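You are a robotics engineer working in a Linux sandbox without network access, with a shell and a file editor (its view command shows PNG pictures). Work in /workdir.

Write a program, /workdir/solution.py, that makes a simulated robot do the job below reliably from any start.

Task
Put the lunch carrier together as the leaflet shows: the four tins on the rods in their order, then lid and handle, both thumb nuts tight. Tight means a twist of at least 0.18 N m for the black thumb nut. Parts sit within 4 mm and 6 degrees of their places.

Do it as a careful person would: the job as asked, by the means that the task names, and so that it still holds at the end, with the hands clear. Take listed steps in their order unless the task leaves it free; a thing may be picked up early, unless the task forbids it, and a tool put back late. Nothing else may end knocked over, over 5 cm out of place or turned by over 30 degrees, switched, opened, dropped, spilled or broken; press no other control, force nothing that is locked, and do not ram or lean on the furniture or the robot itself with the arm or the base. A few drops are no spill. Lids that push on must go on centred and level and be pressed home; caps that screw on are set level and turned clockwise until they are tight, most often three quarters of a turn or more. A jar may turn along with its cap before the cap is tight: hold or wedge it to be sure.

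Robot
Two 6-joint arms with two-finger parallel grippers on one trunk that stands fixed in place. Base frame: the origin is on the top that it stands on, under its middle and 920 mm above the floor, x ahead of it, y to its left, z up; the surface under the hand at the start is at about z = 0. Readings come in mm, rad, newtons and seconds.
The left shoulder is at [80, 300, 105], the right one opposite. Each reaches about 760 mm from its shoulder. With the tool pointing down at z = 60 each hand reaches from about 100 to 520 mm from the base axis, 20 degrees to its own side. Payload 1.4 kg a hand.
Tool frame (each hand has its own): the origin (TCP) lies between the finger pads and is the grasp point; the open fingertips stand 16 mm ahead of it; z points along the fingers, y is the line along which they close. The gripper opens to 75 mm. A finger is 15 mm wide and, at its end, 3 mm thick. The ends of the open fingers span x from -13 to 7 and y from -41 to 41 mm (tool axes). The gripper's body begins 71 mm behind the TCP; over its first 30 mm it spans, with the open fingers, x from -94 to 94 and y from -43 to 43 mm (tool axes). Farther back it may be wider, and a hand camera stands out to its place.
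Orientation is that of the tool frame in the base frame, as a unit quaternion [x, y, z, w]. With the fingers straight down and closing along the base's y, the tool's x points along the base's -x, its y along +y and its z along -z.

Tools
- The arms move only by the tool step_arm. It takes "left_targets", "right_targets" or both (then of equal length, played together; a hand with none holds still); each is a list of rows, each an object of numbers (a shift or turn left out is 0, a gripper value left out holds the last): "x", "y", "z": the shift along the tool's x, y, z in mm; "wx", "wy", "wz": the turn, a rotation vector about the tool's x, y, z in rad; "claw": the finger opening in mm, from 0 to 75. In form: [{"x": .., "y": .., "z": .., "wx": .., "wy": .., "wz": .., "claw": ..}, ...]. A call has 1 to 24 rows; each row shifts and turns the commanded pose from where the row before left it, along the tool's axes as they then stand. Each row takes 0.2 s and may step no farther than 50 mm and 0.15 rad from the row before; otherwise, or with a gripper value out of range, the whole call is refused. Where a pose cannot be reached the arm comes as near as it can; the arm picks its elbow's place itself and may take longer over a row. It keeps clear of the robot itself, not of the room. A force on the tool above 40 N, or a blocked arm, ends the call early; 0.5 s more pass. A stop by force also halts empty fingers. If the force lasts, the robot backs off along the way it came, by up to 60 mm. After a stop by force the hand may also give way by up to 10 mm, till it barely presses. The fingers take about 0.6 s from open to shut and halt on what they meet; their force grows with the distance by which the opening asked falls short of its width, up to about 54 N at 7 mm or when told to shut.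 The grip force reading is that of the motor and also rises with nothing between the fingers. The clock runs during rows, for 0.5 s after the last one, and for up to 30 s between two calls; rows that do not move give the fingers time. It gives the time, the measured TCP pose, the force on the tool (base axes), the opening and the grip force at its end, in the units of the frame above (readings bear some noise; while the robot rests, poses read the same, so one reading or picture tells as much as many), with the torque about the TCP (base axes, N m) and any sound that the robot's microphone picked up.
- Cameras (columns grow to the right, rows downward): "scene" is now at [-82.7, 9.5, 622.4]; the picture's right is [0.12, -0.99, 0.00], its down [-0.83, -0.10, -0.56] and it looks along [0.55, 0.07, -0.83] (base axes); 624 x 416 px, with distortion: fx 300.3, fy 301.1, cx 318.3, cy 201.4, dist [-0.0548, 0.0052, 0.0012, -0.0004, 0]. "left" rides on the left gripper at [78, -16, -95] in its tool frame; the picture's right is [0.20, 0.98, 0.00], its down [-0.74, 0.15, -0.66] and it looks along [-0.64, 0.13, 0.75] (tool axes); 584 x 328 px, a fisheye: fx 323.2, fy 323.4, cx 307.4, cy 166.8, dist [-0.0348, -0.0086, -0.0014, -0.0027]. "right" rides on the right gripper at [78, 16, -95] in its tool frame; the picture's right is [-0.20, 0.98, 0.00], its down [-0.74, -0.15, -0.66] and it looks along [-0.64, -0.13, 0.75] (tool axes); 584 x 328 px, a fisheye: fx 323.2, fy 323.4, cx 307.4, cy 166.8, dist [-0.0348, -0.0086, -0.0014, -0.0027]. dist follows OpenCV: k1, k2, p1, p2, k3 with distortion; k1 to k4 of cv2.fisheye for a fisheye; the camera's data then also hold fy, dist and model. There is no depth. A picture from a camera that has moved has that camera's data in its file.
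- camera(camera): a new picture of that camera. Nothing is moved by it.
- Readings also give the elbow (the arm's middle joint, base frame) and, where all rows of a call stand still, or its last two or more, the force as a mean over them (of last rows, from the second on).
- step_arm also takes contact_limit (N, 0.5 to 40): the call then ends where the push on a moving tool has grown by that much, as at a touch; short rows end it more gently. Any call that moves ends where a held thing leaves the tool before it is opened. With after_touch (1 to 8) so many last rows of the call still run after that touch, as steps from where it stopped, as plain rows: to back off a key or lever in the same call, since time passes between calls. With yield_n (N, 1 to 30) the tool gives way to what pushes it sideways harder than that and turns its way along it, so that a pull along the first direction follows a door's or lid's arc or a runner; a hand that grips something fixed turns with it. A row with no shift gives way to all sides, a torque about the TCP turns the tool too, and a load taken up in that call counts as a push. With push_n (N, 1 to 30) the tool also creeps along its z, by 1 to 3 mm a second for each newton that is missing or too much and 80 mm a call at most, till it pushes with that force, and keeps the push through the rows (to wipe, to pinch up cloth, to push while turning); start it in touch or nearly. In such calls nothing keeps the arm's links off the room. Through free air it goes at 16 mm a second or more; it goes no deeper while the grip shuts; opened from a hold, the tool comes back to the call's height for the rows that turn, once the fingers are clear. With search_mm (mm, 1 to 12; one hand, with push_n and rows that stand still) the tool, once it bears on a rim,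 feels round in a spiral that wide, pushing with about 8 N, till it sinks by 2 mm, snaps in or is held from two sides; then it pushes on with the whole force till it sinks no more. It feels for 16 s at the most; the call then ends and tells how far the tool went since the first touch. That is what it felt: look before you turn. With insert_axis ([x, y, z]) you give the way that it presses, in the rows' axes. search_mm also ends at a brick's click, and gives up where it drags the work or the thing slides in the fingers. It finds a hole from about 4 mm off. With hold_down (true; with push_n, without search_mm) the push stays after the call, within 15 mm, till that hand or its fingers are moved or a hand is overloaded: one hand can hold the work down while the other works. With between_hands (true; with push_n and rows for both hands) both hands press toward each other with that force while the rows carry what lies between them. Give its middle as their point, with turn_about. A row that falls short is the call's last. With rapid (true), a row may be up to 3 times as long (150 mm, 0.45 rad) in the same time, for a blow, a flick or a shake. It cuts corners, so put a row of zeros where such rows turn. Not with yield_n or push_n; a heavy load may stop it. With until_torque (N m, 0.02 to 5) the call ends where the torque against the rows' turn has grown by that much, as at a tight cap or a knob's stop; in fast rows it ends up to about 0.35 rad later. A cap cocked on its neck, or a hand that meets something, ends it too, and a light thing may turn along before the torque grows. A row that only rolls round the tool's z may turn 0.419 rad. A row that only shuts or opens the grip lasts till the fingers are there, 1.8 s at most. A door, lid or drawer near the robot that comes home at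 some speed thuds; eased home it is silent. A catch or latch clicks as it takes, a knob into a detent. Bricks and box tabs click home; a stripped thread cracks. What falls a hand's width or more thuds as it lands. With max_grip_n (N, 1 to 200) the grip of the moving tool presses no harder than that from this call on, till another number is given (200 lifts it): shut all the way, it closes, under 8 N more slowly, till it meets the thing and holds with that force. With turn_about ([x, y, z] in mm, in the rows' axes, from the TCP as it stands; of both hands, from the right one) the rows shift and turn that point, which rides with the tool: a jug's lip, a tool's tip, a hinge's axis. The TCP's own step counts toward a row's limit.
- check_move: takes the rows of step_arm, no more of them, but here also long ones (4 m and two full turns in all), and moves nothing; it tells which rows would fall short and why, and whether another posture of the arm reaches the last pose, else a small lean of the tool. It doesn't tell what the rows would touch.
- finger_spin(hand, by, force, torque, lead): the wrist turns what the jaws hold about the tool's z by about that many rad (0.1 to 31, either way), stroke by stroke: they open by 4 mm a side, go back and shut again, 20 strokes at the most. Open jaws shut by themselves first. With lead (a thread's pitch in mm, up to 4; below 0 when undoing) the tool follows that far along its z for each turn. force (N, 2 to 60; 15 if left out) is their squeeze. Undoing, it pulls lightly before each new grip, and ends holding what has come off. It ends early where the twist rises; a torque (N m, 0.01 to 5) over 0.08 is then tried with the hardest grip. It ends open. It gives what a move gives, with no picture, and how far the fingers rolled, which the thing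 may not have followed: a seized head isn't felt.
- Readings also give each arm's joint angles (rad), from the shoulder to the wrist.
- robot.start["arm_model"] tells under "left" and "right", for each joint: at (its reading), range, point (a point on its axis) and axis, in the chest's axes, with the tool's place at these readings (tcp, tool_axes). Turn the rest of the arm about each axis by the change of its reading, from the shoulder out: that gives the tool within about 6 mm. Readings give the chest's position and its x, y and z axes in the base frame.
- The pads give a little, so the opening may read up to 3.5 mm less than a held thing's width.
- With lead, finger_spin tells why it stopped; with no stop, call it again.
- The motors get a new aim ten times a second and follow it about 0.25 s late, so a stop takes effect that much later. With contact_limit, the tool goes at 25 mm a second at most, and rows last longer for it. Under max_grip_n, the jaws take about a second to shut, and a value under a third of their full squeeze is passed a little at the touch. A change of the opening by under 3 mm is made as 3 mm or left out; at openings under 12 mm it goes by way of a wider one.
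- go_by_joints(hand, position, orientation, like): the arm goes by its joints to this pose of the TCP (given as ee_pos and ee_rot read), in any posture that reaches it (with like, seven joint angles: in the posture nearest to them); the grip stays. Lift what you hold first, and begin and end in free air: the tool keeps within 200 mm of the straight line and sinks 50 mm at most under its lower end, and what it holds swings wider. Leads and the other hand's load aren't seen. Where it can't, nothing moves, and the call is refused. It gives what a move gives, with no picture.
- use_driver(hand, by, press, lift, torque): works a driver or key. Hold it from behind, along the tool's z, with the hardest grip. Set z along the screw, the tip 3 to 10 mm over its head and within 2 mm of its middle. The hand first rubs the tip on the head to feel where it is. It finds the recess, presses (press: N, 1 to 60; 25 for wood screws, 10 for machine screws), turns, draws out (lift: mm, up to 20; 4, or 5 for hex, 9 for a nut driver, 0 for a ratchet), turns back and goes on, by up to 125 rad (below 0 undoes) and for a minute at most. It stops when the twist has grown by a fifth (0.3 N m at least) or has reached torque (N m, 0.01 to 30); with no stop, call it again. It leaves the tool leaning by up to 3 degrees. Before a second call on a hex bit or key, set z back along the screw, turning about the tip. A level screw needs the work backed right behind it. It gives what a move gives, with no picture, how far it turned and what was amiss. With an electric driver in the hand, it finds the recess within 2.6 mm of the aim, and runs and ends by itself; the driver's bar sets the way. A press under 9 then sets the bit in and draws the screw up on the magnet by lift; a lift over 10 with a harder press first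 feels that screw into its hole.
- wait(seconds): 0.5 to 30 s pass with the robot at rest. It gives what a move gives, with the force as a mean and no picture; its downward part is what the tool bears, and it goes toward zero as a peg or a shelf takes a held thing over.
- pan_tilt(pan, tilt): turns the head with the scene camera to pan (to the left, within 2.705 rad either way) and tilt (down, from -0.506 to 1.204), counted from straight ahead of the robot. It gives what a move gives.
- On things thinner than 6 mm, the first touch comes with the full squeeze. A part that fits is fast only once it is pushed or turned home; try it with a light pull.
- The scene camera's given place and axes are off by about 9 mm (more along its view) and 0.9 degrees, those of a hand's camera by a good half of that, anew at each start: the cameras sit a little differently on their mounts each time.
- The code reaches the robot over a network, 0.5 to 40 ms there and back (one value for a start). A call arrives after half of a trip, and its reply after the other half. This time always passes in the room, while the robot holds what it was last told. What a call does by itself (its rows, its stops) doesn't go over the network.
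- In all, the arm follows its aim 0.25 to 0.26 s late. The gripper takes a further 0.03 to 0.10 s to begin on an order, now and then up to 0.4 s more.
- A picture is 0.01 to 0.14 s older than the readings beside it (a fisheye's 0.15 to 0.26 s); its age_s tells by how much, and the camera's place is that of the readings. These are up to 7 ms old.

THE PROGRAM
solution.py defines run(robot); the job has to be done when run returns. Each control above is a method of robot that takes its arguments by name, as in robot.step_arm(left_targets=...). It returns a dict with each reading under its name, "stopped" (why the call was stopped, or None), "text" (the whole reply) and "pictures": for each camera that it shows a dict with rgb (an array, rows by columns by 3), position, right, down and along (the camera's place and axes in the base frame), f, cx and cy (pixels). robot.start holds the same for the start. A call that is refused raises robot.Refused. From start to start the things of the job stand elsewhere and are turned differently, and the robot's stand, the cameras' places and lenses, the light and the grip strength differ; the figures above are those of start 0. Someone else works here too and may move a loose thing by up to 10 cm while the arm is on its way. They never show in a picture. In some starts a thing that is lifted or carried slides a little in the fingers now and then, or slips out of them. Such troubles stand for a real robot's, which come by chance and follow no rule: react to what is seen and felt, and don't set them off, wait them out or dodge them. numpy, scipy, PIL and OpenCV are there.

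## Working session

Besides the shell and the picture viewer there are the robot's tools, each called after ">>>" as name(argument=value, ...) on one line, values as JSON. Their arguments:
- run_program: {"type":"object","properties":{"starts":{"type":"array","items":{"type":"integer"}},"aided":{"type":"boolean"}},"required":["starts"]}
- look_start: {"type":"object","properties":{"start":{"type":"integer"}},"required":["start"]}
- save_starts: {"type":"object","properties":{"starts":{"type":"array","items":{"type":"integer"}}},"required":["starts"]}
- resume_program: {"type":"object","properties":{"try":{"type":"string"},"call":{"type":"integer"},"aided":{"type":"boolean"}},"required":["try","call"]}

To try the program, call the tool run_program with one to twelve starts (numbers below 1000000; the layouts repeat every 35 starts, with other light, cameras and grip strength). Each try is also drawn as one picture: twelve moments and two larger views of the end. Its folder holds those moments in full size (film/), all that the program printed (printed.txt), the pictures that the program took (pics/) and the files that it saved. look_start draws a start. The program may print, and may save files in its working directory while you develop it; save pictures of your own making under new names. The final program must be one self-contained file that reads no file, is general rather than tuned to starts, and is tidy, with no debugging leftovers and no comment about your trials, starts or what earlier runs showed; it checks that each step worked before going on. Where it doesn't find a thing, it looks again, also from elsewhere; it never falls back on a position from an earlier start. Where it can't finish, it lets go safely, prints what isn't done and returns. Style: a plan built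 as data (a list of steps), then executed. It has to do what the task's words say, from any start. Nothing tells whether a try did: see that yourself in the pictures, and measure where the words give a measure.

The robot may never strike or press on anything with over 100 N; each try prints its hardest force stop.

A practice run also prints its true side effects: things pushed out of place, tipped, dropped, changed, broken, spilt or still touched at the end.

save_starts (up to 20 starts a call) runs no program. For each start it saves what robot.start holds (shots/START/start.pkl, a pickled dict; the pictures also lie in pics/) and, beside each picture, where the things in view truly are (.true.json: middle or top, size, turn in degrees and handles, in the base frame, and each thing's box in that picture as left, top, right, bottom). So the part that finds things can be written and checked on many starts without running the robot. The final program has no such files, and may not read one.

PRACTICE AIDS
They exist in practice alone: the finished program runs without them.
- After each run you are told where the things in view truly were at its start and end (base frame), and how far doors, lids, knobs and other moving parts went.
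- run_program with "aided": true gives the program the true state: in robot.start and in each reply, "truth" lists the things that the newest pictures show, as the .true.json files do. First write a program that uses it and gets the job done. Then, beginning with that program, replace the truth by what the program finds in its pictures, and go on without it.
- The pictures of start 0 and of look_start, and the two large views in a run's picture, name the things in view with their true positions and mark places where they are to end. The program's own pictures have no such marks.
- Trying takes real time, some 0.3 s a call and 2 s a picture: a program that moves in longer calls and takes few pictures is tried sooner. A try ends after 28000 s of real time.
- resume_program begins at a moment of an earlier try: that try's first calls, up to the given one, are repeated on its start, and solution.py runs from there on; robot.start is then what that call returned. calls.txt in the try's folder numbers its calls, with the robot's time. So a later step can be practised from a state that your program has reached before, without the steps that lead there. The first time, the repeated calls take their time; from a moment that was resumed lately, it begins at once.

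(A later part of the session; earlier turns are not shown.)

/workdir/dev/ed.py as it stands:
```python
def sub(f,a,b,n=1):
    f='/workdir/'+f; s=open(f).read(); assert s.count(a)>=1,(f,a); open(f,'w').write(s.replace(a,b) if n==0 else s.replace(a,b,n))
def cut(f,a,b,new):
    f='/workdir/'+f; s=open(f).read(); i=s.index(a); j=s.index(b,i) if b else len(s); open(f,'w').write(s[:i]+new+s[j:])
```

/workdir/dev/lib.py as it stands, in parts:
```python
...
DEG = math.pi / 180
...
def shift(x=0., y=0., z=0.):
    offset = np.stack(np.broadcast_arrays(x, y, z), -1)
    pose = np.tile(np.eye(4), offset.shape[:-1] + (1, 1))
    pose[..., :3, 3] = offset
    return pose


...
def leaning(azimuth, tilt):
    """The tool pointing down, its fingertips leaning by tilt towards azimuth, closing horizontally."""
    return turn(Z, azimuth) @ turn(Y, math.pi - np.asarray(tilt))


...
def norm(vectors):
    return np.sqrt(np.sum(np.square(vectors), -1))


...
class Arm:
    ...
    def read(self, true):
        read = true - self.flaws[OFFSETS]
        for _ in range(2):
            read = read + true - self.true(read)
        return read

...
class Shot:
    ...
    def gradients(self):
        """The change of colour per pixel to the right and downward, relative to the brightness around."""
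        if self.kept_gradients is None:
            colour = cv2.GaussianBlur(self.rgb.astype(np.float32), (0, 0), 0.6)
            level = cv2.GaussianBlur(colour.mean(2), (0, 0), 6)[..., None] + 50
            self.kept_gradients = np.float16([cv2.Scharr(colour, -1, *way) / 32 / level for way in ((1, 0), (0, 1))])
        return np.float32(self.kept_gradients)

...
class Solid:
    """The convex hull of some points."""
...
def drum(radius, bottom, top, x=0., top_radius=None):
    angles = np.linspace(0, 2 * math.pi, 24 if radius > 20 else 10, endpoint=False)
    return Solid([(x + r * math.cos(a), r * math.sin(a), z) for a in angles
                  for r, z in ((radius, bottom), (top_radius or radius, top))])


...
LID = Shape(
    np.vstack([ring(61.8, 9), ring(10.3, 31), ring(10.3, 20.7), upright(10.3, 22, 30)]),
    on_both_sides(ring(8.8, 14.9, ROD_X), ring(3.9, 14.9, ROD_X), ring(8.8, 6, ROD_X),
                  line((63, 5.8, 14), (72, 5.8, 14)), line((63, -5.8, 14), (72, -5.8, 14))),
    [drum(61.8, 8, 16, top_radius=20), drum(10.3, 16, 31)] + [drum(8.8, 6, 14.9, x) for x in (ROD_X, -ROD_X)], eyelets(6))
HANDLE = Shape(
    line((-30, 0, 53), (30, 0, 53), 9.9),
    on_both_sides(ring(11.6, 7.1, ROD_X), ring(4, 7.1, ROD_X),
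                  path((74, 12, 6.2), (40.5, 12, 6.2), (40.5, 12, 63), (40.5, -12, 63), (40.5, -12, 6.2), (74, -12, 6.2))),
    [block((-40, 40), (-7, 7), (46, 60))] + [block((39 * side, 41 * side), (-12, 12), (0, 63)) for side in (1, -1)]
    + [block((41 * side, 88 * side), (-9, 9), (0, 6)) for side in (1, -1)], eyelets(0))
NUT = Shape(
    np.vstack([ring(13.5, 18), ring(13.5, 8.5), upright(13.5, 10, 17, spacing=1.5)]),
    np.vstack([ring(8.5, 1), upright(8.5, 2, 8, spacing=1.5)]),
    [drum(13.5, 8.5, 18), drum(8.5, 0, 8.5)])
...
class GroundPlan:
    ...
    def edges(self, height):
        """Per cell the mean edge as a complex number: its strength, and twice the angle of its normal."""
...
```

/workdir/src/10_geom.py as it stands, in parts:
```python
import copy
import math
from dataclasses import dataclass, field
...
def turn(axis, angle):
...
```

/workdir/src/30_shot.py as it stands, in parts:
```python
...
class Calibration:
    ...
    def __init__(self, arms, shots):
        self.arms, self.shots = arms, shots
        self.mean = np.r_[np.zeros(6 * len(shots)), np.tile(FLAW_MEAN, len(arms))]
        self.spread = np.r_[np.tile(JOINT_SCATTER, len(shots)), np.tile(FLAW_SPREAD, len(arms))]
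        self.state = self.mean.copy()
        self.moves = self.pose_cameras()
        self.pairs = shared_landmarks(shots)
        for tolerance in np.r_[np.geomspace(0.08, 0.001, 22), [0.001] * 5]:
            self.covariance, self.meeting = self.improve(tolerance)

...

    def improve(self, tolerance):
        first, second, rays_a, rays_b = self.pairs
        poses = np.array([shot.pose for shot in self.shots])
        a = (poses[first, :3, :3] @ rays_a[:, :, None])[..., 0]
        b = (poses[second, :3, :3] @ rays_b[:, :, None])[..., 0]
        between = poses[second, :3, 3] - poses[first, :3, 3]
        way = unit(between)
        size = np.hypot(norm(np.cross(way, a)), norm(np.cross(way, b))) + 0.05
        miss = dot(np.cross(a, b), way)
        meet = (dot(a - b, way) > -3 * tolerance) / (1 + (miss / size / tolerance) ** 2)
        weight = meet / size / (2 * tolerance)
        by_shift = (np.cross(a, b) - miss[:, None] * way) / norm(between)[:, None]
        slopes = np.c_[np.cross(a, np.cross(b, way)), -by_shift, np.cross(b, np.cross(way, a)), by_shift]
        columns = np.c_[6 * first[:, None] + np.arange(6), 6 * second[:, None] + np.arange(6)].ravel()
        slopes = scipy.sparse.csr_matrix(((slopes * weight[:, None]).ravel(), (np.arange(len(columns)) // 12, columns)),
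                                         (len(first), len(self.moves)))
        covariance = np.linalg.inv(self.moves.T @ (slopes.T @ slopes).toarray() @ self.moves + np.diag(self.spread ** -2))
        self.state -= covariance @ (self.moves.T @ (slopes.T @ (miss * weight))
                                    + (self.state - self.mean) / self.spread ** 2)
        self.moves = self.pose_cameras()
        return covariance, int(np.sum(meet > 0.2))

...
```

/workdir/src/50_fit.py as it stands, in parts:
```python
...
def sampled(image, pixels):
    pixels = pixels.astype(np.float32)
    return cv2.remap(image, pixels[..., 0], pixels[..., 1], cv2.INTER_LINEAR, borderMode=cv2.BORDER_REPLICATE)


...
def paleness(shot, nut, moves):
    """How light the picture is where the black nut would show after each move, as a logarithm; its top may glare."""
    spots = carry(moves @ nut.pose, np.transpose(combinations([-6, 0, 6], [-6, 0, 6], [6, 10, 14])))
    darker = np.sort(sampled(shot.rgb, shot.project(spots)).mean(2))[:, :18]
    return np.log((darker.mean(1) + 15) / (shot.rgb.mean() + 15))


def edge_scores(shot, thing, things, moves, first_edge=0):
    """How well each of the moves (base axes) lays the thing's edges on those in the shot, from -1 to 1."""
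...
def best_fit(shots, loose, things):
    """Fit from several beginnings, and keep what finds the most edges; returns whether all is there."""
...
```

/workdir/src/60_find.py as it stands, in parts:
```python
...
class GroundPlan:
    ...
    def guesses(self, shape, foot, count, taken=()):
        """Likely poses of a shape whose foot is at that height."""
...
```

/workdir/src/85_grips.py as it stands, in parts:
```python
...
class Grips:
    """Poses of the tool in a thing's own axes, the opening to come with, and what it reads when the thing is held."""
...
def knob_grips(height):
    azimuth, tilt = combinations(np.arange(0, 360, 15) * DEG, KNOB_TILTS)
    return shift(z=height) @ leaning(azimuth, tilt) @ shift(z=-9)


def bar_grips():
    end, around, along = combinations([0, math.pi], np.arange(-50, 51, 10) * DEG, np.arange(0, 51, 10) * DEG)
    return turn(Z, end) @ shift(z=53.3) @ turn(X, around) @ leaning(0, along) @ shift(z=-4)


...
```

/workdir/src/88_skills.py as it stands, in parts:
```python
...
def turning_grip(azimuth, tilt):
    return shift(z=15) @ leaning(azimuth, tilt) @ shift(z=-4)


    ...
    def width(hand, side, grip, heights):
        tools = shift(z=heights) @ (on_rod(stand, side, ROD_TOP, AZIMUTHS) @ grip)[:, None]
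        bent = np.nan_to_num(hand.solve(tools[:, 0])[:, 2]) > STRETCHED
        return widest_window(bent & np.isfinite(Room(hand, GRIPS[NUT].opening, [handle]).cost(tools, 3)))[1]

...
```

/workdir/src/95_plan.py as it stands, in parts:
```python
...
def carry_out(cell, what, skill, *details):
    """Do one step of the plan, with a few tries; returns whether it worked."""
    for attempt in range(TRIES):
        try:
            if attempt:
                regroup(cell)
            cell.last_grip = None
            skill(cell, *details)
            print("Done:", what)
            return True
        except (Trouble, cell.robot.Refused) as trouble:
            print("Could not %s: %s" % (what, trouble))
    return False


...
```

View /workdir/dev/m1.png

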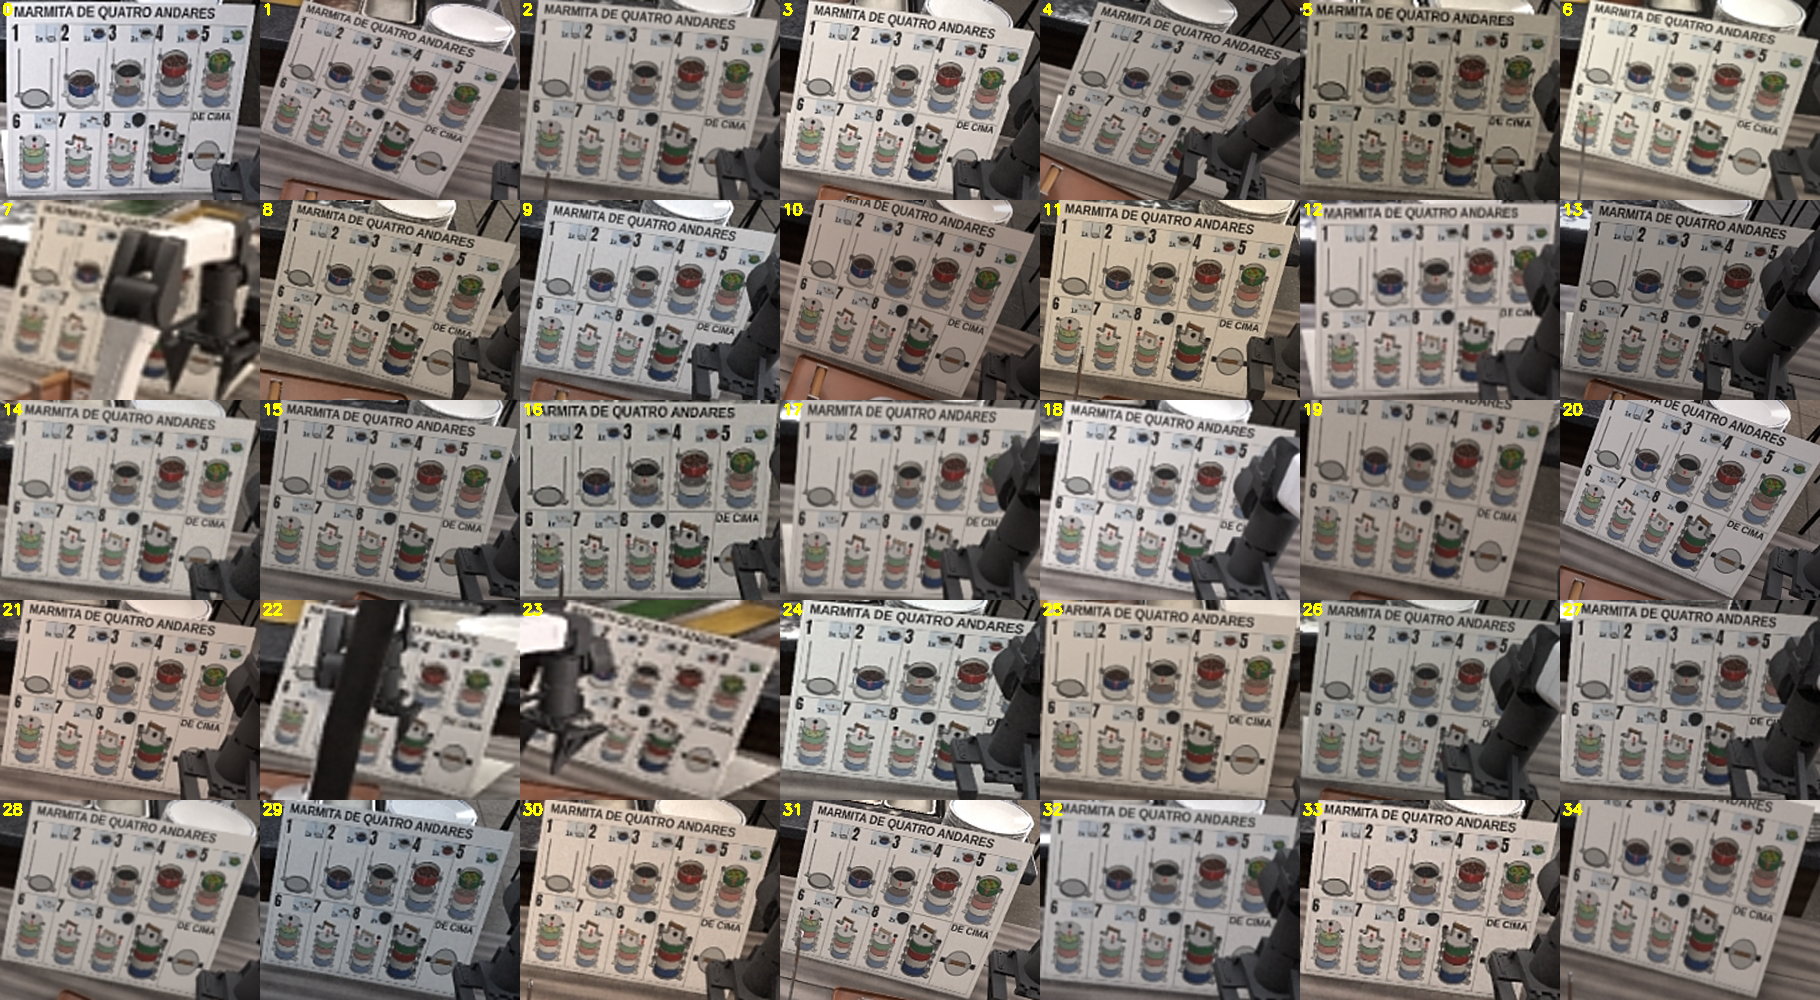

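```bash
cd /workdir; export OMP_NUM_THREADS=1; PYTHONPATH=dev python3 - <<'E'
from ed import *
sub('src/10_geom.py','import copy\nimport math','''"""Put the lunch carrier together: four tins, the lid and the handle on the rods, and both thumb nuts tight.

The hand cameras calibrate the arms and find the parts by their edges. One hand brings each part over the rods while
the other watches from the side. At the end both hands run the nuts down together, so that the carrier can't turn.
Lengths are in mm and angles in rad. PLAN, at the end of the file, lists the steps."""
import copy
import math''')
sub('src/30_shot.py','self.covariance, self.meeting = self.improve(tolerance)','self.covariance = self.improve(tolerance)')
sub('src/30_shot.py','return covariance, int(np.sum(meet > 0.2))','return covariance')
sub('src/30_shot.py','''    def improve(self, tolerance):
''','''    def improve(self, tolerance):
        """One least-squares step, heeding rays that meet within about the tolerance; returns the state's covariance."""
''')
E
python3 - <<'E'
import re,glob,ast,collections
s=''.join(open(p).read() for p in sorted(glob.glob('/workdir/src/[0-9]*.py')))
t=ast.parse(s); words=collections.Counter(re.findall(r'[A-Za-z_]\w*',s))
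names=set()
for n in ast.walk(t):
    if isinstance(n,(ast.FunctionDef,ast.ClassDef)): names.add(n.name)
    if isinstance(n,ast.Name) and isinstance(n.ctx,ast.Store): names.add(n.id)
    if isinstance(n,ast.Attribute) and isinstance(n.ctx,ast.Store): names.add(n.attr)
    if isinstance(n,ast.arg): names.add(n.arg)
print([n for n in names if words[n]<2])
print([(i+1,len(l)) for i,l in enumerate(s.split('\n')) if len(l)>125])
for f in ast.walk(t):
    if isinstance(f,ast.FunctionDef):
        st={n.id for n in ast.walk(f) if isinstance(n,ast.Name) and isinstance(n.ctx,ast.Store)}|{a.arg for a in f.args.args}
        ld={n.id for n in ast.walk(f) if isinstance(n,ast.Name) and isinstance(n.ctx,ast.Load)}
        if st-ld-{'_','self'}: print(f.name,st-ld-{'_','self'})
E
sleep 500; sort -n /tmp/a.txt /tmp/b.txt | cut -c1-220
```

```text
['__post_init__']
[(634, 127), (761, 128), (872, 128), (1408, 136), (1422, 126), (1426, 132), (1479, 132), (1509, 127)]
1 [322 202] fr:l fr:l bl:l wh:l re:l [m17 12s put_on_rods] gr:l li:r aside li:l ha:l nu:l w40 nu:r w45 W65 | 843s robot 71s cpu
7 [344 177] fr:l fr:l bl:l wh:l re:l gr:l [m17 11s put_on_rods] li:r aside li:l ha:l nu:l w45 nu:r w45 W75 | 835s robot 85s cpu
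8 [366 257] fr:l fr:l bl:l aside [m17 11s put_aside] bl:l wh:r aside wh:l re:l [m17 9s put_on_rods] gr:l li:r aside li:l ha:l nu:l w30 nu:l w20 W50 | 914s robot 87s cpu
10 [334 184] fr:l bl:l wh:r aside wh:l re:l [m17 10s put_on_rods] gr:l li:r aside li:l ha:l nu:l w45 nu:r w45 W65 | 869s robot 75s cpu
19 [324 209] fr:l fr:r bl:l aside bl:l wh:l re:l gr:l li:r aside li:l ha:l nu:l w40 nu:r w45 W65 | 887s robot 74s cpu
20 [313 224] fr:r fr:l bl:l aside bl:l wh:l aside wh:l re:l gr:l li:r aside li:l ha:l aside ha:l nu:l w25 nu:r w45 W45 | 947s robot 71s cpu
21 [315  99] fr:l bl:l wh:r aside wh:l re:l gr:l li:r ha:r nu:l w45 nu:r w45 W75 | 789s robot 62s cpu
22 [364 139] fr:l fr:l bl:l wh:r aside wh:l re:l [m17 8s put_on_rods] gr:l li:r aside li:l ha:l nu:l w45 nu:r w45 W85 | 878s robot 86s cpu
23 [438  47] bl:l [m11 15s put_on_rods] wh:r aside wh:l re:l gr:l li:r aside li:l ha:r aside ha:l nu:r aside nu:l w45 nu:r w45 W90 | 888s robot 72s cpu
24 [432 107] bl:l wh:r aside wh:l re:l gr:l li:r aside li:l ha:r aside ha:l nu:l w45 nu:r w45 W85 | 857s robot 55s cpu
25 [367 161] fr:l fr:l bl:l aside [m11 18s put_aside] bl:l wh:r aside wh:l re:l gr:l li:r aside li:l ha:r aside ha:l nu:l w45 nu:r w45 W80 | 977s robot 109s cpu
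30 [385  96] bl:l [m17 9s put_on_rods] wh:r aside wh:l re:l [m11 19s put_on_rods] gr:l [m11 16s put_on_rods] li:r aside li:l ha:r aside ha:l nu:l w45 nu:r w45 W85 | 892s robot 101s cpu
34 [343 185] fr:l bl:l wh:l re:l gr:l li:r aside li:l ha:l nu:l w45 nu:r w45 W70 | 784s robot 58s cpu
```

```bash
cd /workdir; pgrep -fa dry3 | head; sort -n /tmp/a.txt /tmp/b.txt | awk '{print $1}' | tr '\n' ' '; grep -E "FAIL|Could|Error" /tmp/a.txt /tmp/b.txt | cut -c1-300; python3 - <<'E'
import glob
s=''.join(open(p).read() for p in sorted(glob.glob('/workdir/src/[0-9]*.py')))
for i,l in enumerate(s.split('\n')):
    if len(l)>123: print(i+1,len(l),l)
E
```

```text
0 1 2 3 4 5 6 7 8 9 10 11 12 13 14 15 16 17 18 19 20 21 22 23 24 25 26 27 28 29 30 31 32 33 34 547 124     by_x, by_y = [sum(sampled(image, spots + side * tangents) for side in (-1.3, 0, 1.3)) / 3 for image in shot.gradients()]
634 127         scores = edge_scores(shot, thing, things, shifts) - (0.15 * paleness(shot, thing, shifts) if thing.shape is NUT else 0)
761 128             score[norm(places - thing.pose[:2, 3]) < (22 if thing.shape is HANDLE else 0.6 * thing.shape.radius + 10)] = -np.inf
834 124     for pose in (pose for foot in feet for pose in plan.guesses(thing.shape, foot, 12 if thing.shape is NUT else 6, taken)):
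872 128     ("trunk", [drum(60, 0, 130, 8), Solid(np.vstack([drum(32, 120, 130, 8).points, drum(40, 600, 700, -70).points]))], shift()),
875 124     ("back of the table", [Solid([(x, y, z) for x, z in ((550, 0), (615, 280), (900, 280), (900, 0)) for y in (-900, 250)]),
1407 124     lug, side, ahead, tilt = combinations([0, math.pi], [1, -1], np.arange(35, 146, 10) * DEG, np.array([33, 40, 47]) * DEG)
1408 136     return turn(Z, lug - side * ahead) @ shift(59.2, 0, 39.5 + 16 * np.cos(tilt) + 6 * np.sin(tilt)) @ leaning(side * math.pi / 2, tilt)
1422 126     rod, height, azimuth, tilt = combinations([0, math.pi], [70, 100], np.arange(30, 331, 15) * DEG, np.array([58, 66]) * DEG)
1426 132 GRIPS = {FRAME: Grips(rod_grips(), 44, (1.2, 9)), TIN: Grips(rim_grips(), 22, (1.2, 8)), LID: Grips(knob_grips(26.5), 40, (15, 24)),
1479 132         here[hand] += 500 * np.exp(-norm((thing.pose @ grips - tool)[:, :3, 3]) / 300 - norm((thing.pose @ grips - tool)[:, :3, 2]))
1509 127     found = best_fit(shots, {thing: np.r_[[0.3 * DEG] * 2, 0.06, 5, 5, 1.5]}, cell.things if thing in cell.things else [thing])
1659 125         widths.append(max(width(hand, hand.side, turning_grip(0, tilt * DEG), [-8, -3]) for tilt in (55, 65, 75)) - 15 * DEG)
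```

```bash
cd /workdir; export OMP_NUM_THREADS=1; PYTHONPATH=dev python3 - <<'E'
from ed import *
sub('src/50_fit.py','''    by_x, by_y = [sum(sampled(image, spots + side * tangents) for side in (-1.3, 0, 1.3)) / 3 for image in shot.gradients()]
''','''    by_x, by_y = [sum(sampled(image, spots + side * tangents) for side in (-1.3, 0, 1.3)) / 3
                  for image in shot.gradients()]
''')
sub('src/50_fit.py','''        scores = edge_scores(shot, thing, things, shifts) - (0.15 * paleness(shot, thing, shifts) if thing.shape is NUT else 0)
''','''        scores = edge_scores(shot, thing, things, shifts)
        if thing.shape is NUT:
            scores = scores - 0.15 * paleness(shot, thing, shifts)
''')
sub('src/60_find.py','''            score[norm(places - thing.pose[:2, 3]) < (22 if thing.shape is HANDLE else 0.6 * thing.shape.radius + 10)] = -np.inf
''','''            inside = 22 if thing.shape is HANDLE else 0.6 * thing.shape.radius + 10
            score[norm(places - thing.pose[:2, 3]) < inside] = -np.inf
''')
sub('src/60_find.py','''    for pose in (pose for foot in feet for pose in plan.guesses(thing.shape, foot, 12 if thing.shape is NUT else 6, taken)):
''','''    count = 12 if thing.shape is NUT else 6
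    for pose in (pose for foot in feet for pose in plan.guesses(thing.shape, foot, count, taken)):
''')
sub('src/70_room.py','''    ("trunk", [drum(60, 0, 130, 8), Solid(np.vstack([drum(32, 120, 130, 8).points, drum(40, 600, 700, -70).points]))], shift()),
''','''    ("trunk", [drum(60, 0, 130, 8),
               Solid(np.vstack([drum(32, 120, 130, 8).points, drum(40, 600, 700, -70).points]))], shift()),
''')
sub('src/70_room.py','''((550, 0), (615, 280), (900, 280), (900, 0)) for y in (-900, 250)]),
''','''((550, 0), (615, 280), (900, 280), (900, 0))
                                  for y in (-900, 250)]),
''')
sub('src/85_grips.py','''np.arange(35, 146, 10) * DEG, np.array([33, 40, 47]) * DEG)
    return turn(Z, lug - side * ahead) @ shift(59.2, 0, 39.5 + 16 * np.cos(tilt) + 6 * np.sin(tilt)) @ leaning(side * math.pi / 2, tilt)
''','''np.arange(35, 146, 10) * DEG,
                                          np.array([33, 40, 47]) * DEG)
    height = 39.5 + 16 * np.cos(tilt) + 6 * np.sin(tilt)
    return turn(Z, lug - side * ahead) @ shift(59.2, 0, height) @ leaning(side * math.pi / 2, tilt)
''')
sub('src/85_grips.py','''np.arange(30, 331, 15) * DEG, np.array([58, 66]) * DEG)''','''np.arange(30, 331, 15) * DEG,
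                                              np.array([58, 66]) * DEG)''')
sub('src/85_grips.py','''(1.2, 8)), LID: Grips(knob_grips(26.5), 40, (15, 24)),
         HANDLE: Grips(bar_grips(), 40, (14, 23)), NUT''','''(1.2, 8)),
         LID: Grips(knob_grips(26.5), 40, (15, 24)), HANDLE: Grips(bar_grips(), 40, (14, 23)),
         NUT''')
sub('src/85_grips.py','''        here[hand] += 500 * np.exp(-norm((thing.pose @ grips - tool)[:, :3, 3]) / 300 - norm((thing.pose @ grips - tool)[:, :3, 2]))
''','''        apart = (thing.pose @ grips - tool)[:, :3]
        here[hand] += 500 * np.exp(-norm(apart[..., 3]) / 300 - norm(apart[..., 2]))
''')
sub('src/88_skills.py','''    found = best_fit(shots, {thing: np.r_[[0.3 * DEG] * 2, 0.06, 5, 5, 1.5]}, cell.things if thing in cell.things else [thing])
''','''    around = cell.things if thing in cell.things else [thing]
    found = best_fit(shots, {thing: np.r_[[0.3 * DEG] * 2, 0.06, 5, 5, 1.5]}, around)
''')
sub('src/88_skills.py','''        widths.append(max(width(hand, hand.side, turning_grip(0, tilt * DEG), [-8, -3]) for tilt in (55, 65, 75)) - 15 * DEG)
        widths.append(2 * max(width(each, hand.side, knob_grips(13.5)[3], [-8, 18]) for each in cell.hands) - 10 * DEG)
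''','''        starting = max(width(each, hand.side, knob_grips(13.5)[3], [-8, 18]) for each in cell.hands)
        later = max(width(hand, hand.side, turning_grip(0, tilt * DEG), [-8, -3]) for tilt in (55, 65, 75))
        widths += [2 * starting - 10 * DEG, later - 15 * DEG]
''')
sub('src/95_plan.py','except (Trouble, cell.robot.Refused) as trouble:','except (Trouble, ValueError, cell.robot.Refused) as trouble:')
E
python3 dev/build.py final; cp solution.py bak/sol_029.py; python3 dev/dry3.py 28 | cut -c1-200; python3 -c "
import solution; print(len(solution.PLAN))"; wc solution.py; grep -nE "open\(|pickle|/workdir|truth" solution.py; cp -r src bak/src_029
```

```text
28 [328 104] fr:l bl:l wh:r aside wh:l re:l gr:l li:r ha:r nu:l w45 nu:r w45 W75 | 819s robot 81s cpu
12
  2124  12778 104184 solution.py
```

>>> run_program(starts=[89,125,106,113,140,147,198,220,257,307], aided=false)

```text
start 89: the simulator could not run this start; take another

start 125: the program ran to its end; ended at 5926 s after 3027 calls; force stops 0; side effects: none; picture: runs/029_start125/film.png
truly, at the start (base frame, mm): lunch carrier frame middle [285.0, 223.0, 111.0], turned 166.0 degrees; blue bean tin middle [409.0, 602.0, 30.0], turned -93.0 degrees; white rice tin middle [210.0, -127.0, 30.0], turned -90.0 degrees; red stew tin middle [194.0, 620.0, 30.0], turned -97.0 degrees; green salad tin middle [290.0, 481.0, 30.0], turned -95.0 degrees; lunch carrier lid middle [390.0, -119.0, 20.0], turned -85.0 degrees; carrying handle middle [368.0, 45.0, 36.0], turned 2.0 degrees; black thumb nut middle [228.0, 52.0, 13.0], turned 92.0 degrees; black thumb nut middle [180.0, -8.0, 13.0], turned 92.0 degrees; carrier parts tray middle [308.0, -63.0, 7.0],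 turned -88.0 degrees; leaflet middle [685.0, -81.0, 133.0], turned -96.0 degrees; food tin tray middle [296.0, 546.0, 7.0], turned -95.0 degrees; red tape gun middle [244.0, -701.0, 29.0], turned 10.0 degrees
truly, at the end (base frame, mm): lunch carrier frame middle [363.0, 289.0, 111.0], turned -147.0 degrees; blue bean tin middle [364.0, 287.0, 32.0], turned 33.0 degrees; white rice tin middle [363.0, 288.0, 79.0], turned 33.0 degrees; red stew tin middle [363.0, 288.0, 126.0], turned -147.0 degrees; green salad tin middle [363.0, 288.0, 173.0], turned -147.0 degrees; lunch carrier lid middle [363.0, 289.0, 210.0], turned 33.0 degrees; carrying handle middle [362.0, 288.0, 240.0], turned 34.0 degrees; black thumb nut middle [296.0, 245.0, 223.0], turned -95.0 degrees; food tin tray middle [296.0, 546.0, 7.0], turned -95.0 degrees; red tape gun middle [244.0, -701.0, 29.0], turned 10.0 degrees
truly, parts that move: brown carton left wall turns from 90 (shut) to 0 (open) degrees: 2 at the start, 2 to 2 on the way, 2 at the end; brown carton left top flap turns from 90 (shut) to 0 (open) degrees: 0 at the start, 0 to 0 on the way, 0 at the end; brown carton left bottom flap turns from 90 (shut) to 0 (open) degrees: 0 at the start, 0 to 0 on the way, 0 at the end; brown carton front top flap turns from 90 (shut) to 0 (open) degrees: 0 at the start, 0 to 0 on the way, 0 at the end
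Done: find the parts
Could not stand the frame within reach of both hands: the frame can't be stood so that both rods are in reach
Could not stand the frame within reach of both hands: the frame can't be stood so that both rods are in reach
Done: stand the frame within reach of both hands
Done: put the blue tin on the rods
Done: put the white tin on the rods
Done: put the red tin on the rods
Done: put the green tin on the rods
Done: put the lid on the rods
Done: put the handle on the rods
Done: start the left nut
Done: start the right nut
Could not tighten both nuts: no room to turn the nuts
Could not tighten both nuts: no room to turn the nuts
Could not tighten both nuts: no room to turn the nuts
Could not tighten both nuts: no room to turn the nuts
Could not tighten both nuts: no room to turn the nuts
Could not tighten both nuts: no room to turn the nuts
Done: let go and take the hands clear
Not done: tighten both nuts; take the hands clear

start 106: the program ran to its end; ended at 2764 s after 1305 calls; force stops 0; side effects: none; picture: runs/029_start106/film.png
truly, at the start (base frame, mm): lunch carrier frame middle [359.0, 202.0, 111.0], turned -85.0 degrees; blue bean tin middle [523.0, 622.0, 30.0], turned -73.0 degrees; white rice tin middle [268.0, -139.0, 30.0], turned -92.0 degrees; red stew tin middle [315.0, 563.0, 30.0], turned -76.0 degrees; green salad tin middle [454.0, 467.0, 30.0], turned -74.0 degrees; lunch carrier lid middle [448.0, -138.0, 20.0], turned -87.0 degrees; carrying handle middle [432.0, 27.0, 36.0], turned 0.0 degrees; black thumb nut middle [292.0, 39.0, 13.0], turned 90.0 degrees; black thumb nut middle [242.0, -20.0, 13.0], turned 90.0 degrees; carrier parts tray middle [368.0, -79.0, 7.0], turned -90.0 degrees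; food tin tray middle [437.0, 530.0, 7.0], turned -74.0 degrees; leaflet middle [731.0, -48.0, 133.0], turned -105.0 degrees
truly, at the end (base frame, mm): lunch carrier frame middle [309.0, 216.0, 111.0], turned -95.0 degrees; blue bean tin middle [310.0, 216.0, 32.0], turned -95.0 degrees; white rice tin middle [310.0, 216.0, 79.0], turned -94.0 degrees; red stew tin middle [309.0, 217.0, 126.0], turned -94.0 degrees; green salad tin middle [309.0, 217.0, 173.0], turned -95.0 degrees; lunch carrier lid middle [310.0, 217.0, 209.0], turned -95.0 degrees; carrying handle middle [311.0, 215.0, 239.0], turned -95.0 degrees; black thumb nut middle [302.0, 137.0, 222.0], turned -154.0 degrees; black thumb nut middle [316.0, 296.0, 222.0], turned 129.0 degrees; food tin tray middle [437.0, 530.0, 7.0], turned -74.0 degrees; red tape gun middle [294.0, -751.0, 29.0], turned 10.0 degrees
truly, parts that move: brown carton left top flap turns from 90 (shut) to 0 (open) degrees: 0 at the start, 0 to 0 on the way, 0 at the end; brown carton left wall turns from 90 (shut) to 0 (open) degrees: 2 at the start, 2 to 2 on the way, 2 at the end
Done: find the parts
Done: stand the frame within reach of both hands
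Done: put the blue tin on the rods
Done: put the white tin on the rods
Done: put the red tin on the rods
Done: put the green tin on the rods
Done: put the lid on the rods
Done: put the handle on the rods
Could not start the left nut: the first nut is not where it was
Done: start the left nut
Done: start the right nut
Done: tighten both nuts
Done: take the hands clear

start 113: the program ran to its end; ended at 3122 s after 1537 calls; force stops 0; side effects: none; picture: runs/029_start113/film.png
truly, at the start (base frame, mm): lunch carrier frame middle [360.0, 249.0, 111.0], turned 136.0 degrees; blue bean tin middle [410.0, 611.0, 30.0], turned -109.0 degrees; white rice tin middle [230.0, -121.0, 30.0], turned -92.0 degrees; red stew tin middle [207.0, 685.0, 30.0], turned -112.0 degrees; green salad tin middle [264.0, 526.0, 30.0], turned -110.0 degrees; lunch carrier lid middle [410.0, -118.0, 20.0], turned -86.0 degrees; carrying handle middle [392.0, 47.0, 36.0], turned 1.0 degrees; black thumb nut middle [252.0, 57.0, 13.0], turned 91.0 degrees; black thumb nut middle [203.0, -2.0, 13.0], turned 91.0 degrees; carrier parts tray middle [329.0, -59.0, 7.0], turned -89.0 degrees; leaflet middle [651.0, -118.0, 133.0], turned -97.0 degrees; food tin tray middle [286.0, 587.0, 7.0], turned -110.0 degrees; red tape gun middle [244.0, -701.0, 29.0], turned 10.0 degrees
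truly, at the end (base frame, mm): lunch carrier frame middle [336.0, 273.0, 111.0], turned 71.0 degrees; blue bean tin middle [337.0, 273.0, 32.0], turned -109.0 degrees; white rice tin middle [336.0, 273.0, 79.0], turned -110.0 degrees; red stew tin middle [336.0, 272.0, 126.0], turned -109.0 degrees; green salad tin middle [335.0, 273.0, 173.0], turned 71.0 degrees; lunch carrier lid middle [334.0, 273.0, 209.0], turned -109.0 degrees; carrying handle middle [336.0, 272.0, 239.0], turned 71.0 degrees; black thumb nut middle [362.0, 349.0, 222.0], turned 102.0 degrees; black thumb nut middle [310.0, 198.0, 223.0], turned -144.0 degrees; food tin tray middle [286.0, 587.0, 7.0], turned -110.0 degrees; red tape gun middle [244.0, -701.0, 29.0], turned 10.0 degrees
truly, parts that move: brown carton left wall turns from 90 (shut) to 0 (open) degrees: 2 at the start, 2 to 2 on the way, 2 at the end; brown carton left top flap turns from 90 (shut) to 0 (open) degrees: 0 at the start, 0 to 0 on the way, 0 at the end; brown carton left bottom flap turns from 90 (shut) to 0 (open) degrees: 0 at the start, 0 to 0 on the way, 0 at the end; brown carton front top flap turns from 90 (shut) to 0 (open) degrees: 0 at the start, 0 to 0 on the way, 0 at the end
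Done: find the parts
Done: stand the frame within reach of both hands
Done: put the blue tin on the rods
Done: put the white tin on the rods
Done: put the red tin on the rods
Done: put the green tin on the rods
Done: put the lid on the rods
Done: put the handle on the rods
Done: start the left nut
Done: start the right nut
Could not tighten both nuts: the carrier is not where it was
Could not tighten both nuts: the carrier is not where it was
Could not tighten both nuts: the carrier is not where it was
Could not tighten both nuts: the carrier is not where it was
Could not tighten both nuts: the carrier is not where it was
Could not tighten both nuts: a hand has missed its nut
Done: let go and take the hands clear
Not done: tighten both nuts; take the hands clear

start 140: the program ran to its end; ended at 2582 s after 1258 calls; force stops 0; side effects: none; picture: runs/029_start140/film.png
truly, at the start (base frame, mm): lunch carrier frame middle [407.0, 195.0, 111.0], turned 31.0 degrees; blue bean tin middle [428.0, 570.0, 30.0], turned -90.0 degrees; white rice tin middle [268.0, -178.0, 30.0], turned -95.0 degrees; red stew tin middle [212.0, 576.0, 30.0], turned -94.0 degrees; green salad tin middle [316.0, 443.0, 30.0], turned -92.0 degrees; lunch carrier lid middle [448.0, -184.0, 20.0], turned -89.0 degrees; carrying handle middle [438.0, -18.0, 36.0], turned -2.0 degrees; black thumb nut middle [298.0, -1.0, 13.0], turned 88.0 degrees; black thumb nut middle [247.0, -57.0, 13.0], turned 88.0 degrees; carrier parts tray middle [370.0, -121.0, 7.0], turned -92.0 degrees; food tin tray middle [318.0, 508.0, 7.0], turned -92.0 degrees; leaflet middle [735.0, -133.0, 133.0], turned -80.0 degrees
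truly, at the end (base frame, mm): lunch carrier frame middle [338.0, 177.0, 111.0], turned 97.0 degrees; blue bean tin middle [338.0, 178.0, 32.0], turned -82.0 degrees; white rice tin middle [339.0, 177.0, 79.0], turned -83.0 degrees; red stew tin middle [337.0, 177.0, 126.0], turned 98.0 degrees; green salad tin middle [337.0, 177.0, 173.0], turned -83.0 degrees; lunch carrier lid middle [339.0, 177.0, 209.0], turned 97.0 degrees; carrying handle middle [339.0, 177.0, 239.0], turned -83.0 degrees; black thumb nut middle [327.0, 257.0, 222.0], turned -91.0 degrees; black thumb nut middle [348.0, 98.0, 222.0], turned -141.0 degrees; food tin tray middle [318.0, 508.0, 7.0], turned -92.0 degrees; red tape gun middle [294.0, -751.0, 29.0], turned 10.0 degrees
truly, parts that move: brown carton left top flap turns from 90 (shut) to 0 (open) degrees: 0 at the start, 0 to 0 on the way, 0 at the end; brown carton left wall turns from 90 (shut) to 0 (open) degrees: 2 at the start, 2 to 2 on the way, 2 at the end
Done: find the parts
Done: stand the frame within reach of both hands
Done: put the blue tin on the rods
Done: put the white tin on the rods
Done: put the red tin on the rods
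Done: put the green tin on the rods
Done: put the lid on the rods
Done: put the handle on the rods
Done: start the left nut
Done: start the right nut
Done: tighten both nuts
Done: take the hands clear

start 147: the program ran to its end; ended at 2471 s after 1198 calls; force stops 0; side effects: none; picture: runs/029_start147/film.png
truly, at the start (base frame, mm): lunch carrier frame middle [406.0, 222.0, 111.0], turned 40.0 degrees; blue bean tin middle [443.0, 594.0, 30.0], turned -87.0 degrees; white rice tin middle [249.0, -159.0, 30.0], turned -101.0 degrees; red stew tin middle [227.0, 587.0, 30.0], turned -90.0 degrees; green salad tin middle [339.0, 460.0, 30.0], turned -88.0 degrees; lunch carrier lid middle [427.0, -183.0, 20.0], turned -95.0 degrees; carrying handle middle [434.0, -17.0, 36.0], turned -8.0 degrees; black thumb nut middle [297.0, 14.0, 13.0], turned 82.0 degrees; black thumb nut middle [240.0, -36.0, 13.0], turned 82.0 degrees; carrier parts tray middle [356.0, -113.0, 7.0], turned -98.0 degrees; food tin tray middle [337.0, 525.0, 7.0], turned -88.0 degrees; leaflet middle [702.0, -7.0, 133.0], turned -83.0 degrees
truly, at the end (base frame, mm): lunch carrier frame middle [334.0, 176.0, 111.0], turned 98.0 degrees; blue bean tin middle [335.0, 176.0, 32.0], turned -82.0 degrees; white rice tin middle [335.0, 176.0, 79.0], turned -82.0 degrees; red stew tin middle [335.0, 176.0, 126.0], turned 98.0 degrees; green salad tin middle [334.0, 177.0, 173.0], turned -82.0 degrees; lunch carrier lid middle [334.0, 177.0, 209.0], turned -82.0 degrees; carrying handle middle [336.0, 176.0, 239.0], turned -82.0 degrees; black thumb nut middle [323.0, 256.0, 222.0], turned -50.0 degrees; black thumb nut middle [345.0, 97.0, 222.0], turned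 -108.0 degrees; food tin tray middle [337.0, 525.0, 7.0], turned -88.0 degrees; red tape gun middle [294.0, -751.0, 29.0], turned 10.0 degrees
truly, parts that move: brown carton left top flap turns from 90 (shut) to 0 (open) degrees: 0 at the start, 0 to 0 on the way, 0 at the end; brown carton left wall turns from 90 (shut) to 0 (open) degrees: 2 at the start, 2 to 2 on the way, 2 at the end
Done: find the parts
Done: stand the frame within reach of both hands
Done: put the blue tin on the rods
Done: put the white tin on the rods
Done: put the red tin on the rods
Done: put the green tin on the rods
Done: put the lid on the rods
Done: put the handle on the rods
Done: start the left nut
Done: start the right nut
Done: tighten both nuts
Done: take the hands clear

start 198: the program ran to its end; ended at 2145 s after 1034 calls; force stops 0; side effects: none; picture: runs/029_start198/film.png
truly, at the start (base frame, mm): lunch carrier frame middle [438.0, 47.0, 111.0], turned 101.0 degrees; blue bean tin middle [535.0, 406.0, 30.0], turned -95.0 degrees; white rice tin middle [292.0, -376.0, 30.0], turned -75.0 degrees; red stew tin middle [320.0, 429.0, 30.0], turned -98.0 degrees; green salad tin middle [414.0, 288.0, 30.0], turned -96.0 degrees; lunch carrier lid middle [464.0, -321.0, 20.0], turned -69.0 degrees; carrying handle middle [399.0, -169.0, 36.0], turned 18.0 degrees; black thumb nut middle [262.0, -199.0, 13.0], turned 108.0 degrees; black thumb nut middle [232.0, -270.0, 13.0], turned 108.0 degrees; carrier parts tray middle [369.0, -289.0, 7.0], turned -72.0 degrees; food tin tray middle [421.0, 353.0, 7.0], turned -96.0 degrees; leaflet middle [761.0, -228.0, 133.0], turned -90.0 degrees
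truly, at the end (base frame, mm): lunch carrier frame middle [435.0, 34.0, 111.0], turned 106.0 degrees; blue bean tin middle [436.0, 34.0, 32.0], turned -74.0 degrees; white rice tin middle [435.0, 33.0, 79.0], turned 106.0 degrees; red stew tin middle [435.0, 33.0, 126.0], turned -74.0 degrees; green salad tin middle [434.0, 34.0, 173.0], turned -74.0 degrees; lunch carrier lid middle [434.0, 34.0, 209.0], turned -74.0 degrees; carrying handle middle [435.0, 34.0, 239.0], turned 105.0 degrees; black thumb nut middle [413.0, 111.0, 222.0], turned 27.0 degrees; carrier parts tray middle [369.0, -289.0, 7.0], turned -72.0 degrees; food tin tray middle [421.0, 353.0, 7.0], turned -96.0 degrees
Done: find the parts
Done: stand the frame within reach of both hands
Done: put the blue tin on the rods
Done: put the white tin on the rods
Done: put the red tin on the rods
Done: put the green tin on the rods
Done: put the lid on the rods
Done: put the handle on the rods
Done: start the left nut
Done: start the right nut
Could not tighten both nuts: the carrier is not where it was
Done: tighten both nuts
Done: take the hands clear

start 220: the program ran to its end; ended at 2479 s after 1181 calls; force stops 0; side effects: none; picture: runs/029_start220/film.png
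truly, at the start (base frame, mm): lunch carrier frame middle [345.0, 215.0, 111.0], turned -95.0 degrees; blue bean tin middle [477.0, 619.0, 30.0], turned -80.0 degrees; white rice tin middle [289.0, -153.0, 30.0], turned -93.0 degrees; red stew tin middle [264.0, 584.0, 30.0], turned -83.0 degrees; green salad tin middle [391.0, 473.0, 30.0], turned -81.0 degrees; lunch carrier lid middle [469.0, -155.0, 20.0], turned -88.0 degrees; carrying handle middle [456.0, 10.0, 36.0], turned -1.0 degrees; black thumb nut middle [316.0, 25.0, 13.0], turned 89.0 degrees; black thumb nut middle [265.0, -33.0, 13.0], turned 89.0 degrees; carrier parts tray middle [390.0, -94.0, 7.0], turned -91.0 degrees; food tin tray middle [381.0, 537.0, 7.0], turned -81.0 degrees; leaflet middle [694.0, -92.0, 133.0], turned -88.0 degrees
truly, at the end (base frame, mm): lunch carrier frame middle [334.0, 216.0, 111.0], turned -104.0 degrees; blue bean tin middle [334.0, 215.0, 32.0], turned -104.0 degrees; white rice tin middle [335.0, 215.0, 79.0], turned -104.0 degrees; red stew tin middle [334.0, 216.0, 126.0], turned 76.0 degrees; green salad tin middle [334.0, 216.0, 173.0], turned -104.0 degrees; lunch carrier lid middle [334.0, 217.0, 209.0], turned -104.0 degrees; carrying handle middle [335.0, 215.0, 239.0], turned -104.0 degrees; black thumb nut middle [353.0, 293.0, 222.0], turned -113.0 degrees; black thumb nut middle [315.0, 138.0, 222.0], turned -164.0 degrees; food tin tray middle [381.0, 537.0, 7.0], turned -81.0 degrees; red tape gun middle [294.0, -751.0, 29.0], turned 10.0 degrees
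truly, parts that move: brown carton left top flap turns from 90 (shut) to 0 (open) degrees: 0 at the start, 0 to 0 on the way, 0 at the end; brown carton left wall turns from 90 (shut) to 0 (open) degrees: 2 at the start, 2 to 2 on the way, 2 at the end
Done: find the parts
Done: stand the frame within reach of both hands
Done: put the blue tin on the rods
Done: put the white tin on the rods
Done: put the red tin on the rods
Done: put the green tin on the rods
Could not put the lid on the rods: the right arm stopped on its way: stopped in row 7 (right hand): the held thing left the tool; the commanded pose is now the measured one
While putting back: the fingers don't hold the lid
Could not put the lid on the rods: the lid is not where it was
Done: put the lid on the rods
Done: put the handle on the rods
Done: start the left nut
Done: start the right nut
Done: tighten both nuts
Done: take the hands clear

start 257: the program ran to its end; ended at 2479 s after 1155 calls; force stops 0; side effects: none; picture: runs/029_start257/film.png
truly, at the start (base frame, mm): lunch carrier frame middle [347.0, 106.0, 111.0], turned 11.0 degrees; blue bean tin middle [459.0, 501.0, 30.0], turned -81.0 degrees; white rice tin middle [277.0, -244.0, 30.0], turned -96.0 degrees; red stew tin middle [246.0, 471.0, 30.0], turned -84.0 degrees; green salad tin middle [371.0, 358.0, 30.0], turned -82.0 degrees; lunch carrier lid middle [456.0, -254.0, 20.0], turned -90.0 degrees; carrying handle middle [450.0, -88.0, 36.0], turned -3.0 degrees; black thumb nut middle [311.0, -68.0, 13.0], turned 87.0 degrees; black thumb nut middle [258.0, -123.0, 13.0], turned 87.0 degrees; carrier parts tray middle [380.0, -189.0, 7.0], turned -93.0 degrees; food tin tray middle [362.0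, 422.0, 7.0], turned -82.0 degrees; leaflet middle [741.0, -237.0, 133.0], turned -81.0 degrees
truly, at the end (base frame, mm): lunch carrier frame middle [360.0, 106.0, 111.0], turned 86.0 degrees; blue bean tin middle [362.0, 106.0, 32.0], turned -94.0 degrees; white rice tin middle [361.0, 106.0, 79.0], turned -94.0 degrees; red stew tin middle [361.0, 106.0, 126.0], turned 86.0 degrees; green salad tin middle [361.0, 106.0, 173.0], turned -94.0 degrees; lunch carrier lid middle [359.0, 107.0, 209.0], turned 86.0 degrees; carrying handle middle [361.0, 105.0, 239.0], turned 86.0 degrees; black thumb nut middle [366.0, 186.0, 222.0], turned -34.0 degrees; black thumb nut middle [354.0, 26.0, 222.0], turned -20.0 degrees; food tin tray middle [362.0, 422.0, 7.0], turned -82.0 degrees
Done: find the parts
Done: stand the frame within reach of both hands
Done: put the blue tin on the rods
Done: put the white tin on the rods
Done: put the red tin on the rods
Done: put the green tin on the rods
Done: put the lid on the rods
Done: put the handle on the rods
Done: start the left nut
Done: start the right nut
Done: tighten both nuts
Done: take the hands clear

start 307: the program ran to its end; ended at 2262 s after 1056 calls; force stops 0; side effects: none; picture: runs/029_start307/film.png
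truly, at the start (base frame, mm): lunch carrier frame middle [336.0, 95.0, 111.0], turned -172.0 degrees; blue bean tin middle [521.0, 518.0, 30.0], turned -78.0 degrees; white rice tin middle [261.0, -259.0, 30.0], turned -88.0 degrees; red stew tin middle [309.0, 477.0, 30.0], turned -81.0 degrees; green salad tin middle [440.0, 370.0, 30.0], turned -79.0 degrees; lunch carrier lid middle [441.0, -244.0, 20.0], turned -82.0 degrees; carrying handle middle [412.0, -81.0, 36.0], turned 5.0 degrees; black thumb nut middle [272.0, -79.0, 13.0], turned 95.0 degrees; black thumb nut middle [227.0, -141.0, 13.0], turned 95.0 degrees; carrier parts tray middle [356.0, -191.0, 7.0], turned -85.0 degrees; food tin tray middle [427.0, 433.0, 7.0], turned -79.0 degrees; leaflet middle [686.0, -217.0, 133.0], turned -89.0 degrees
truly, at the end (base frame, mm): lunch carrier frame middle [313.0, 119.0, 111.0], turned -106.0 degrees; blue bean tin middle [315.0, 118.0, 32.0], turned -106.0 degrees; white rice tin middle [314.0, 118.0, 79.0], turned -106.0 degrees; red stew tin middle [314.0, 118.0, 126.0], turned -106.0 degrees; green salad tin middle [314.0, 119.0, 173.0], turned -106.0 degrees; lunch carrier lid middle [314.0, 120.0, 209.0], turned -106.0 degrees; carrying handle middle [314.0, 118.0, 239.0], turned 74.0 degrees; black thumb nut middle [335.0, 196.0, 222.0], turned 33.0 degrees; black thumb nut middle [291.0, 42.0, 222.0], turned 14.0 degrees; food tin tray middle [427.0, 433.0, 7.0], turned -79.0 degrees; red tape gun middle [294.0, -801.0, 29.0], turned 10.0 degrees; carrier parts tray middle [356.0, -191.0, 7.0], turned -85.0 degrees
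Done: find the parts
Done: stand the frame within reach of both hands
Done: put the blue tin on the rods
Done: put the white tin on the rods
Done: put the red tin on the rods
Done: put the green tin on the rods
Done: put the lid on the rods
Done: put the handle on the rods
Done: start the left nut
Done: start the right nut
Done: tighten both nuts
Done: take the hands clear
```

```bash
cd /workdir; ls runs/029_start125 runs/029_start113; ls runs/029_start113/pics | wc -l; head -5 runs/029_start113/calls.txt | cut -c1-250; ls runs/029_start113/pics | head -8; cat runs/029_start113/pics/$(ls runs/029_start113/pics | grep json | sed -n 10p) | head -c 900
```

```text
runs/029_start113:
calls.txt
film
film.png
pics
printed.txt
solution.py

runs/029_start125:
calls.txt
film
film.png
pics
printed.txt
solution.py
966
1 4.1 s step_arm
2 8.5 s step_arm
3 13.0 s step_arm
4 13.0 s camera
5 17.1 s step_arm
000_left.json
000_left.png
000_right.json
000_right.png
000_scene.json
000_scene.png
005_left.json
005_left.png
{"position": [71.0, 79.9, 365.5], "right": [-0.0079, 0.8283, -0.5602], "down": [0.7061, 0.4013, 0.5834], "along": [0.708, -0.391, -0.5881], "f": 323.2, "cx": 307.4, "cy": 166.8, "fy": 323.4, "dist": [-0.0348, -0.0086, -0.0014, -0.0027], "model": "fisheye", "age_s": 0.242}
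```

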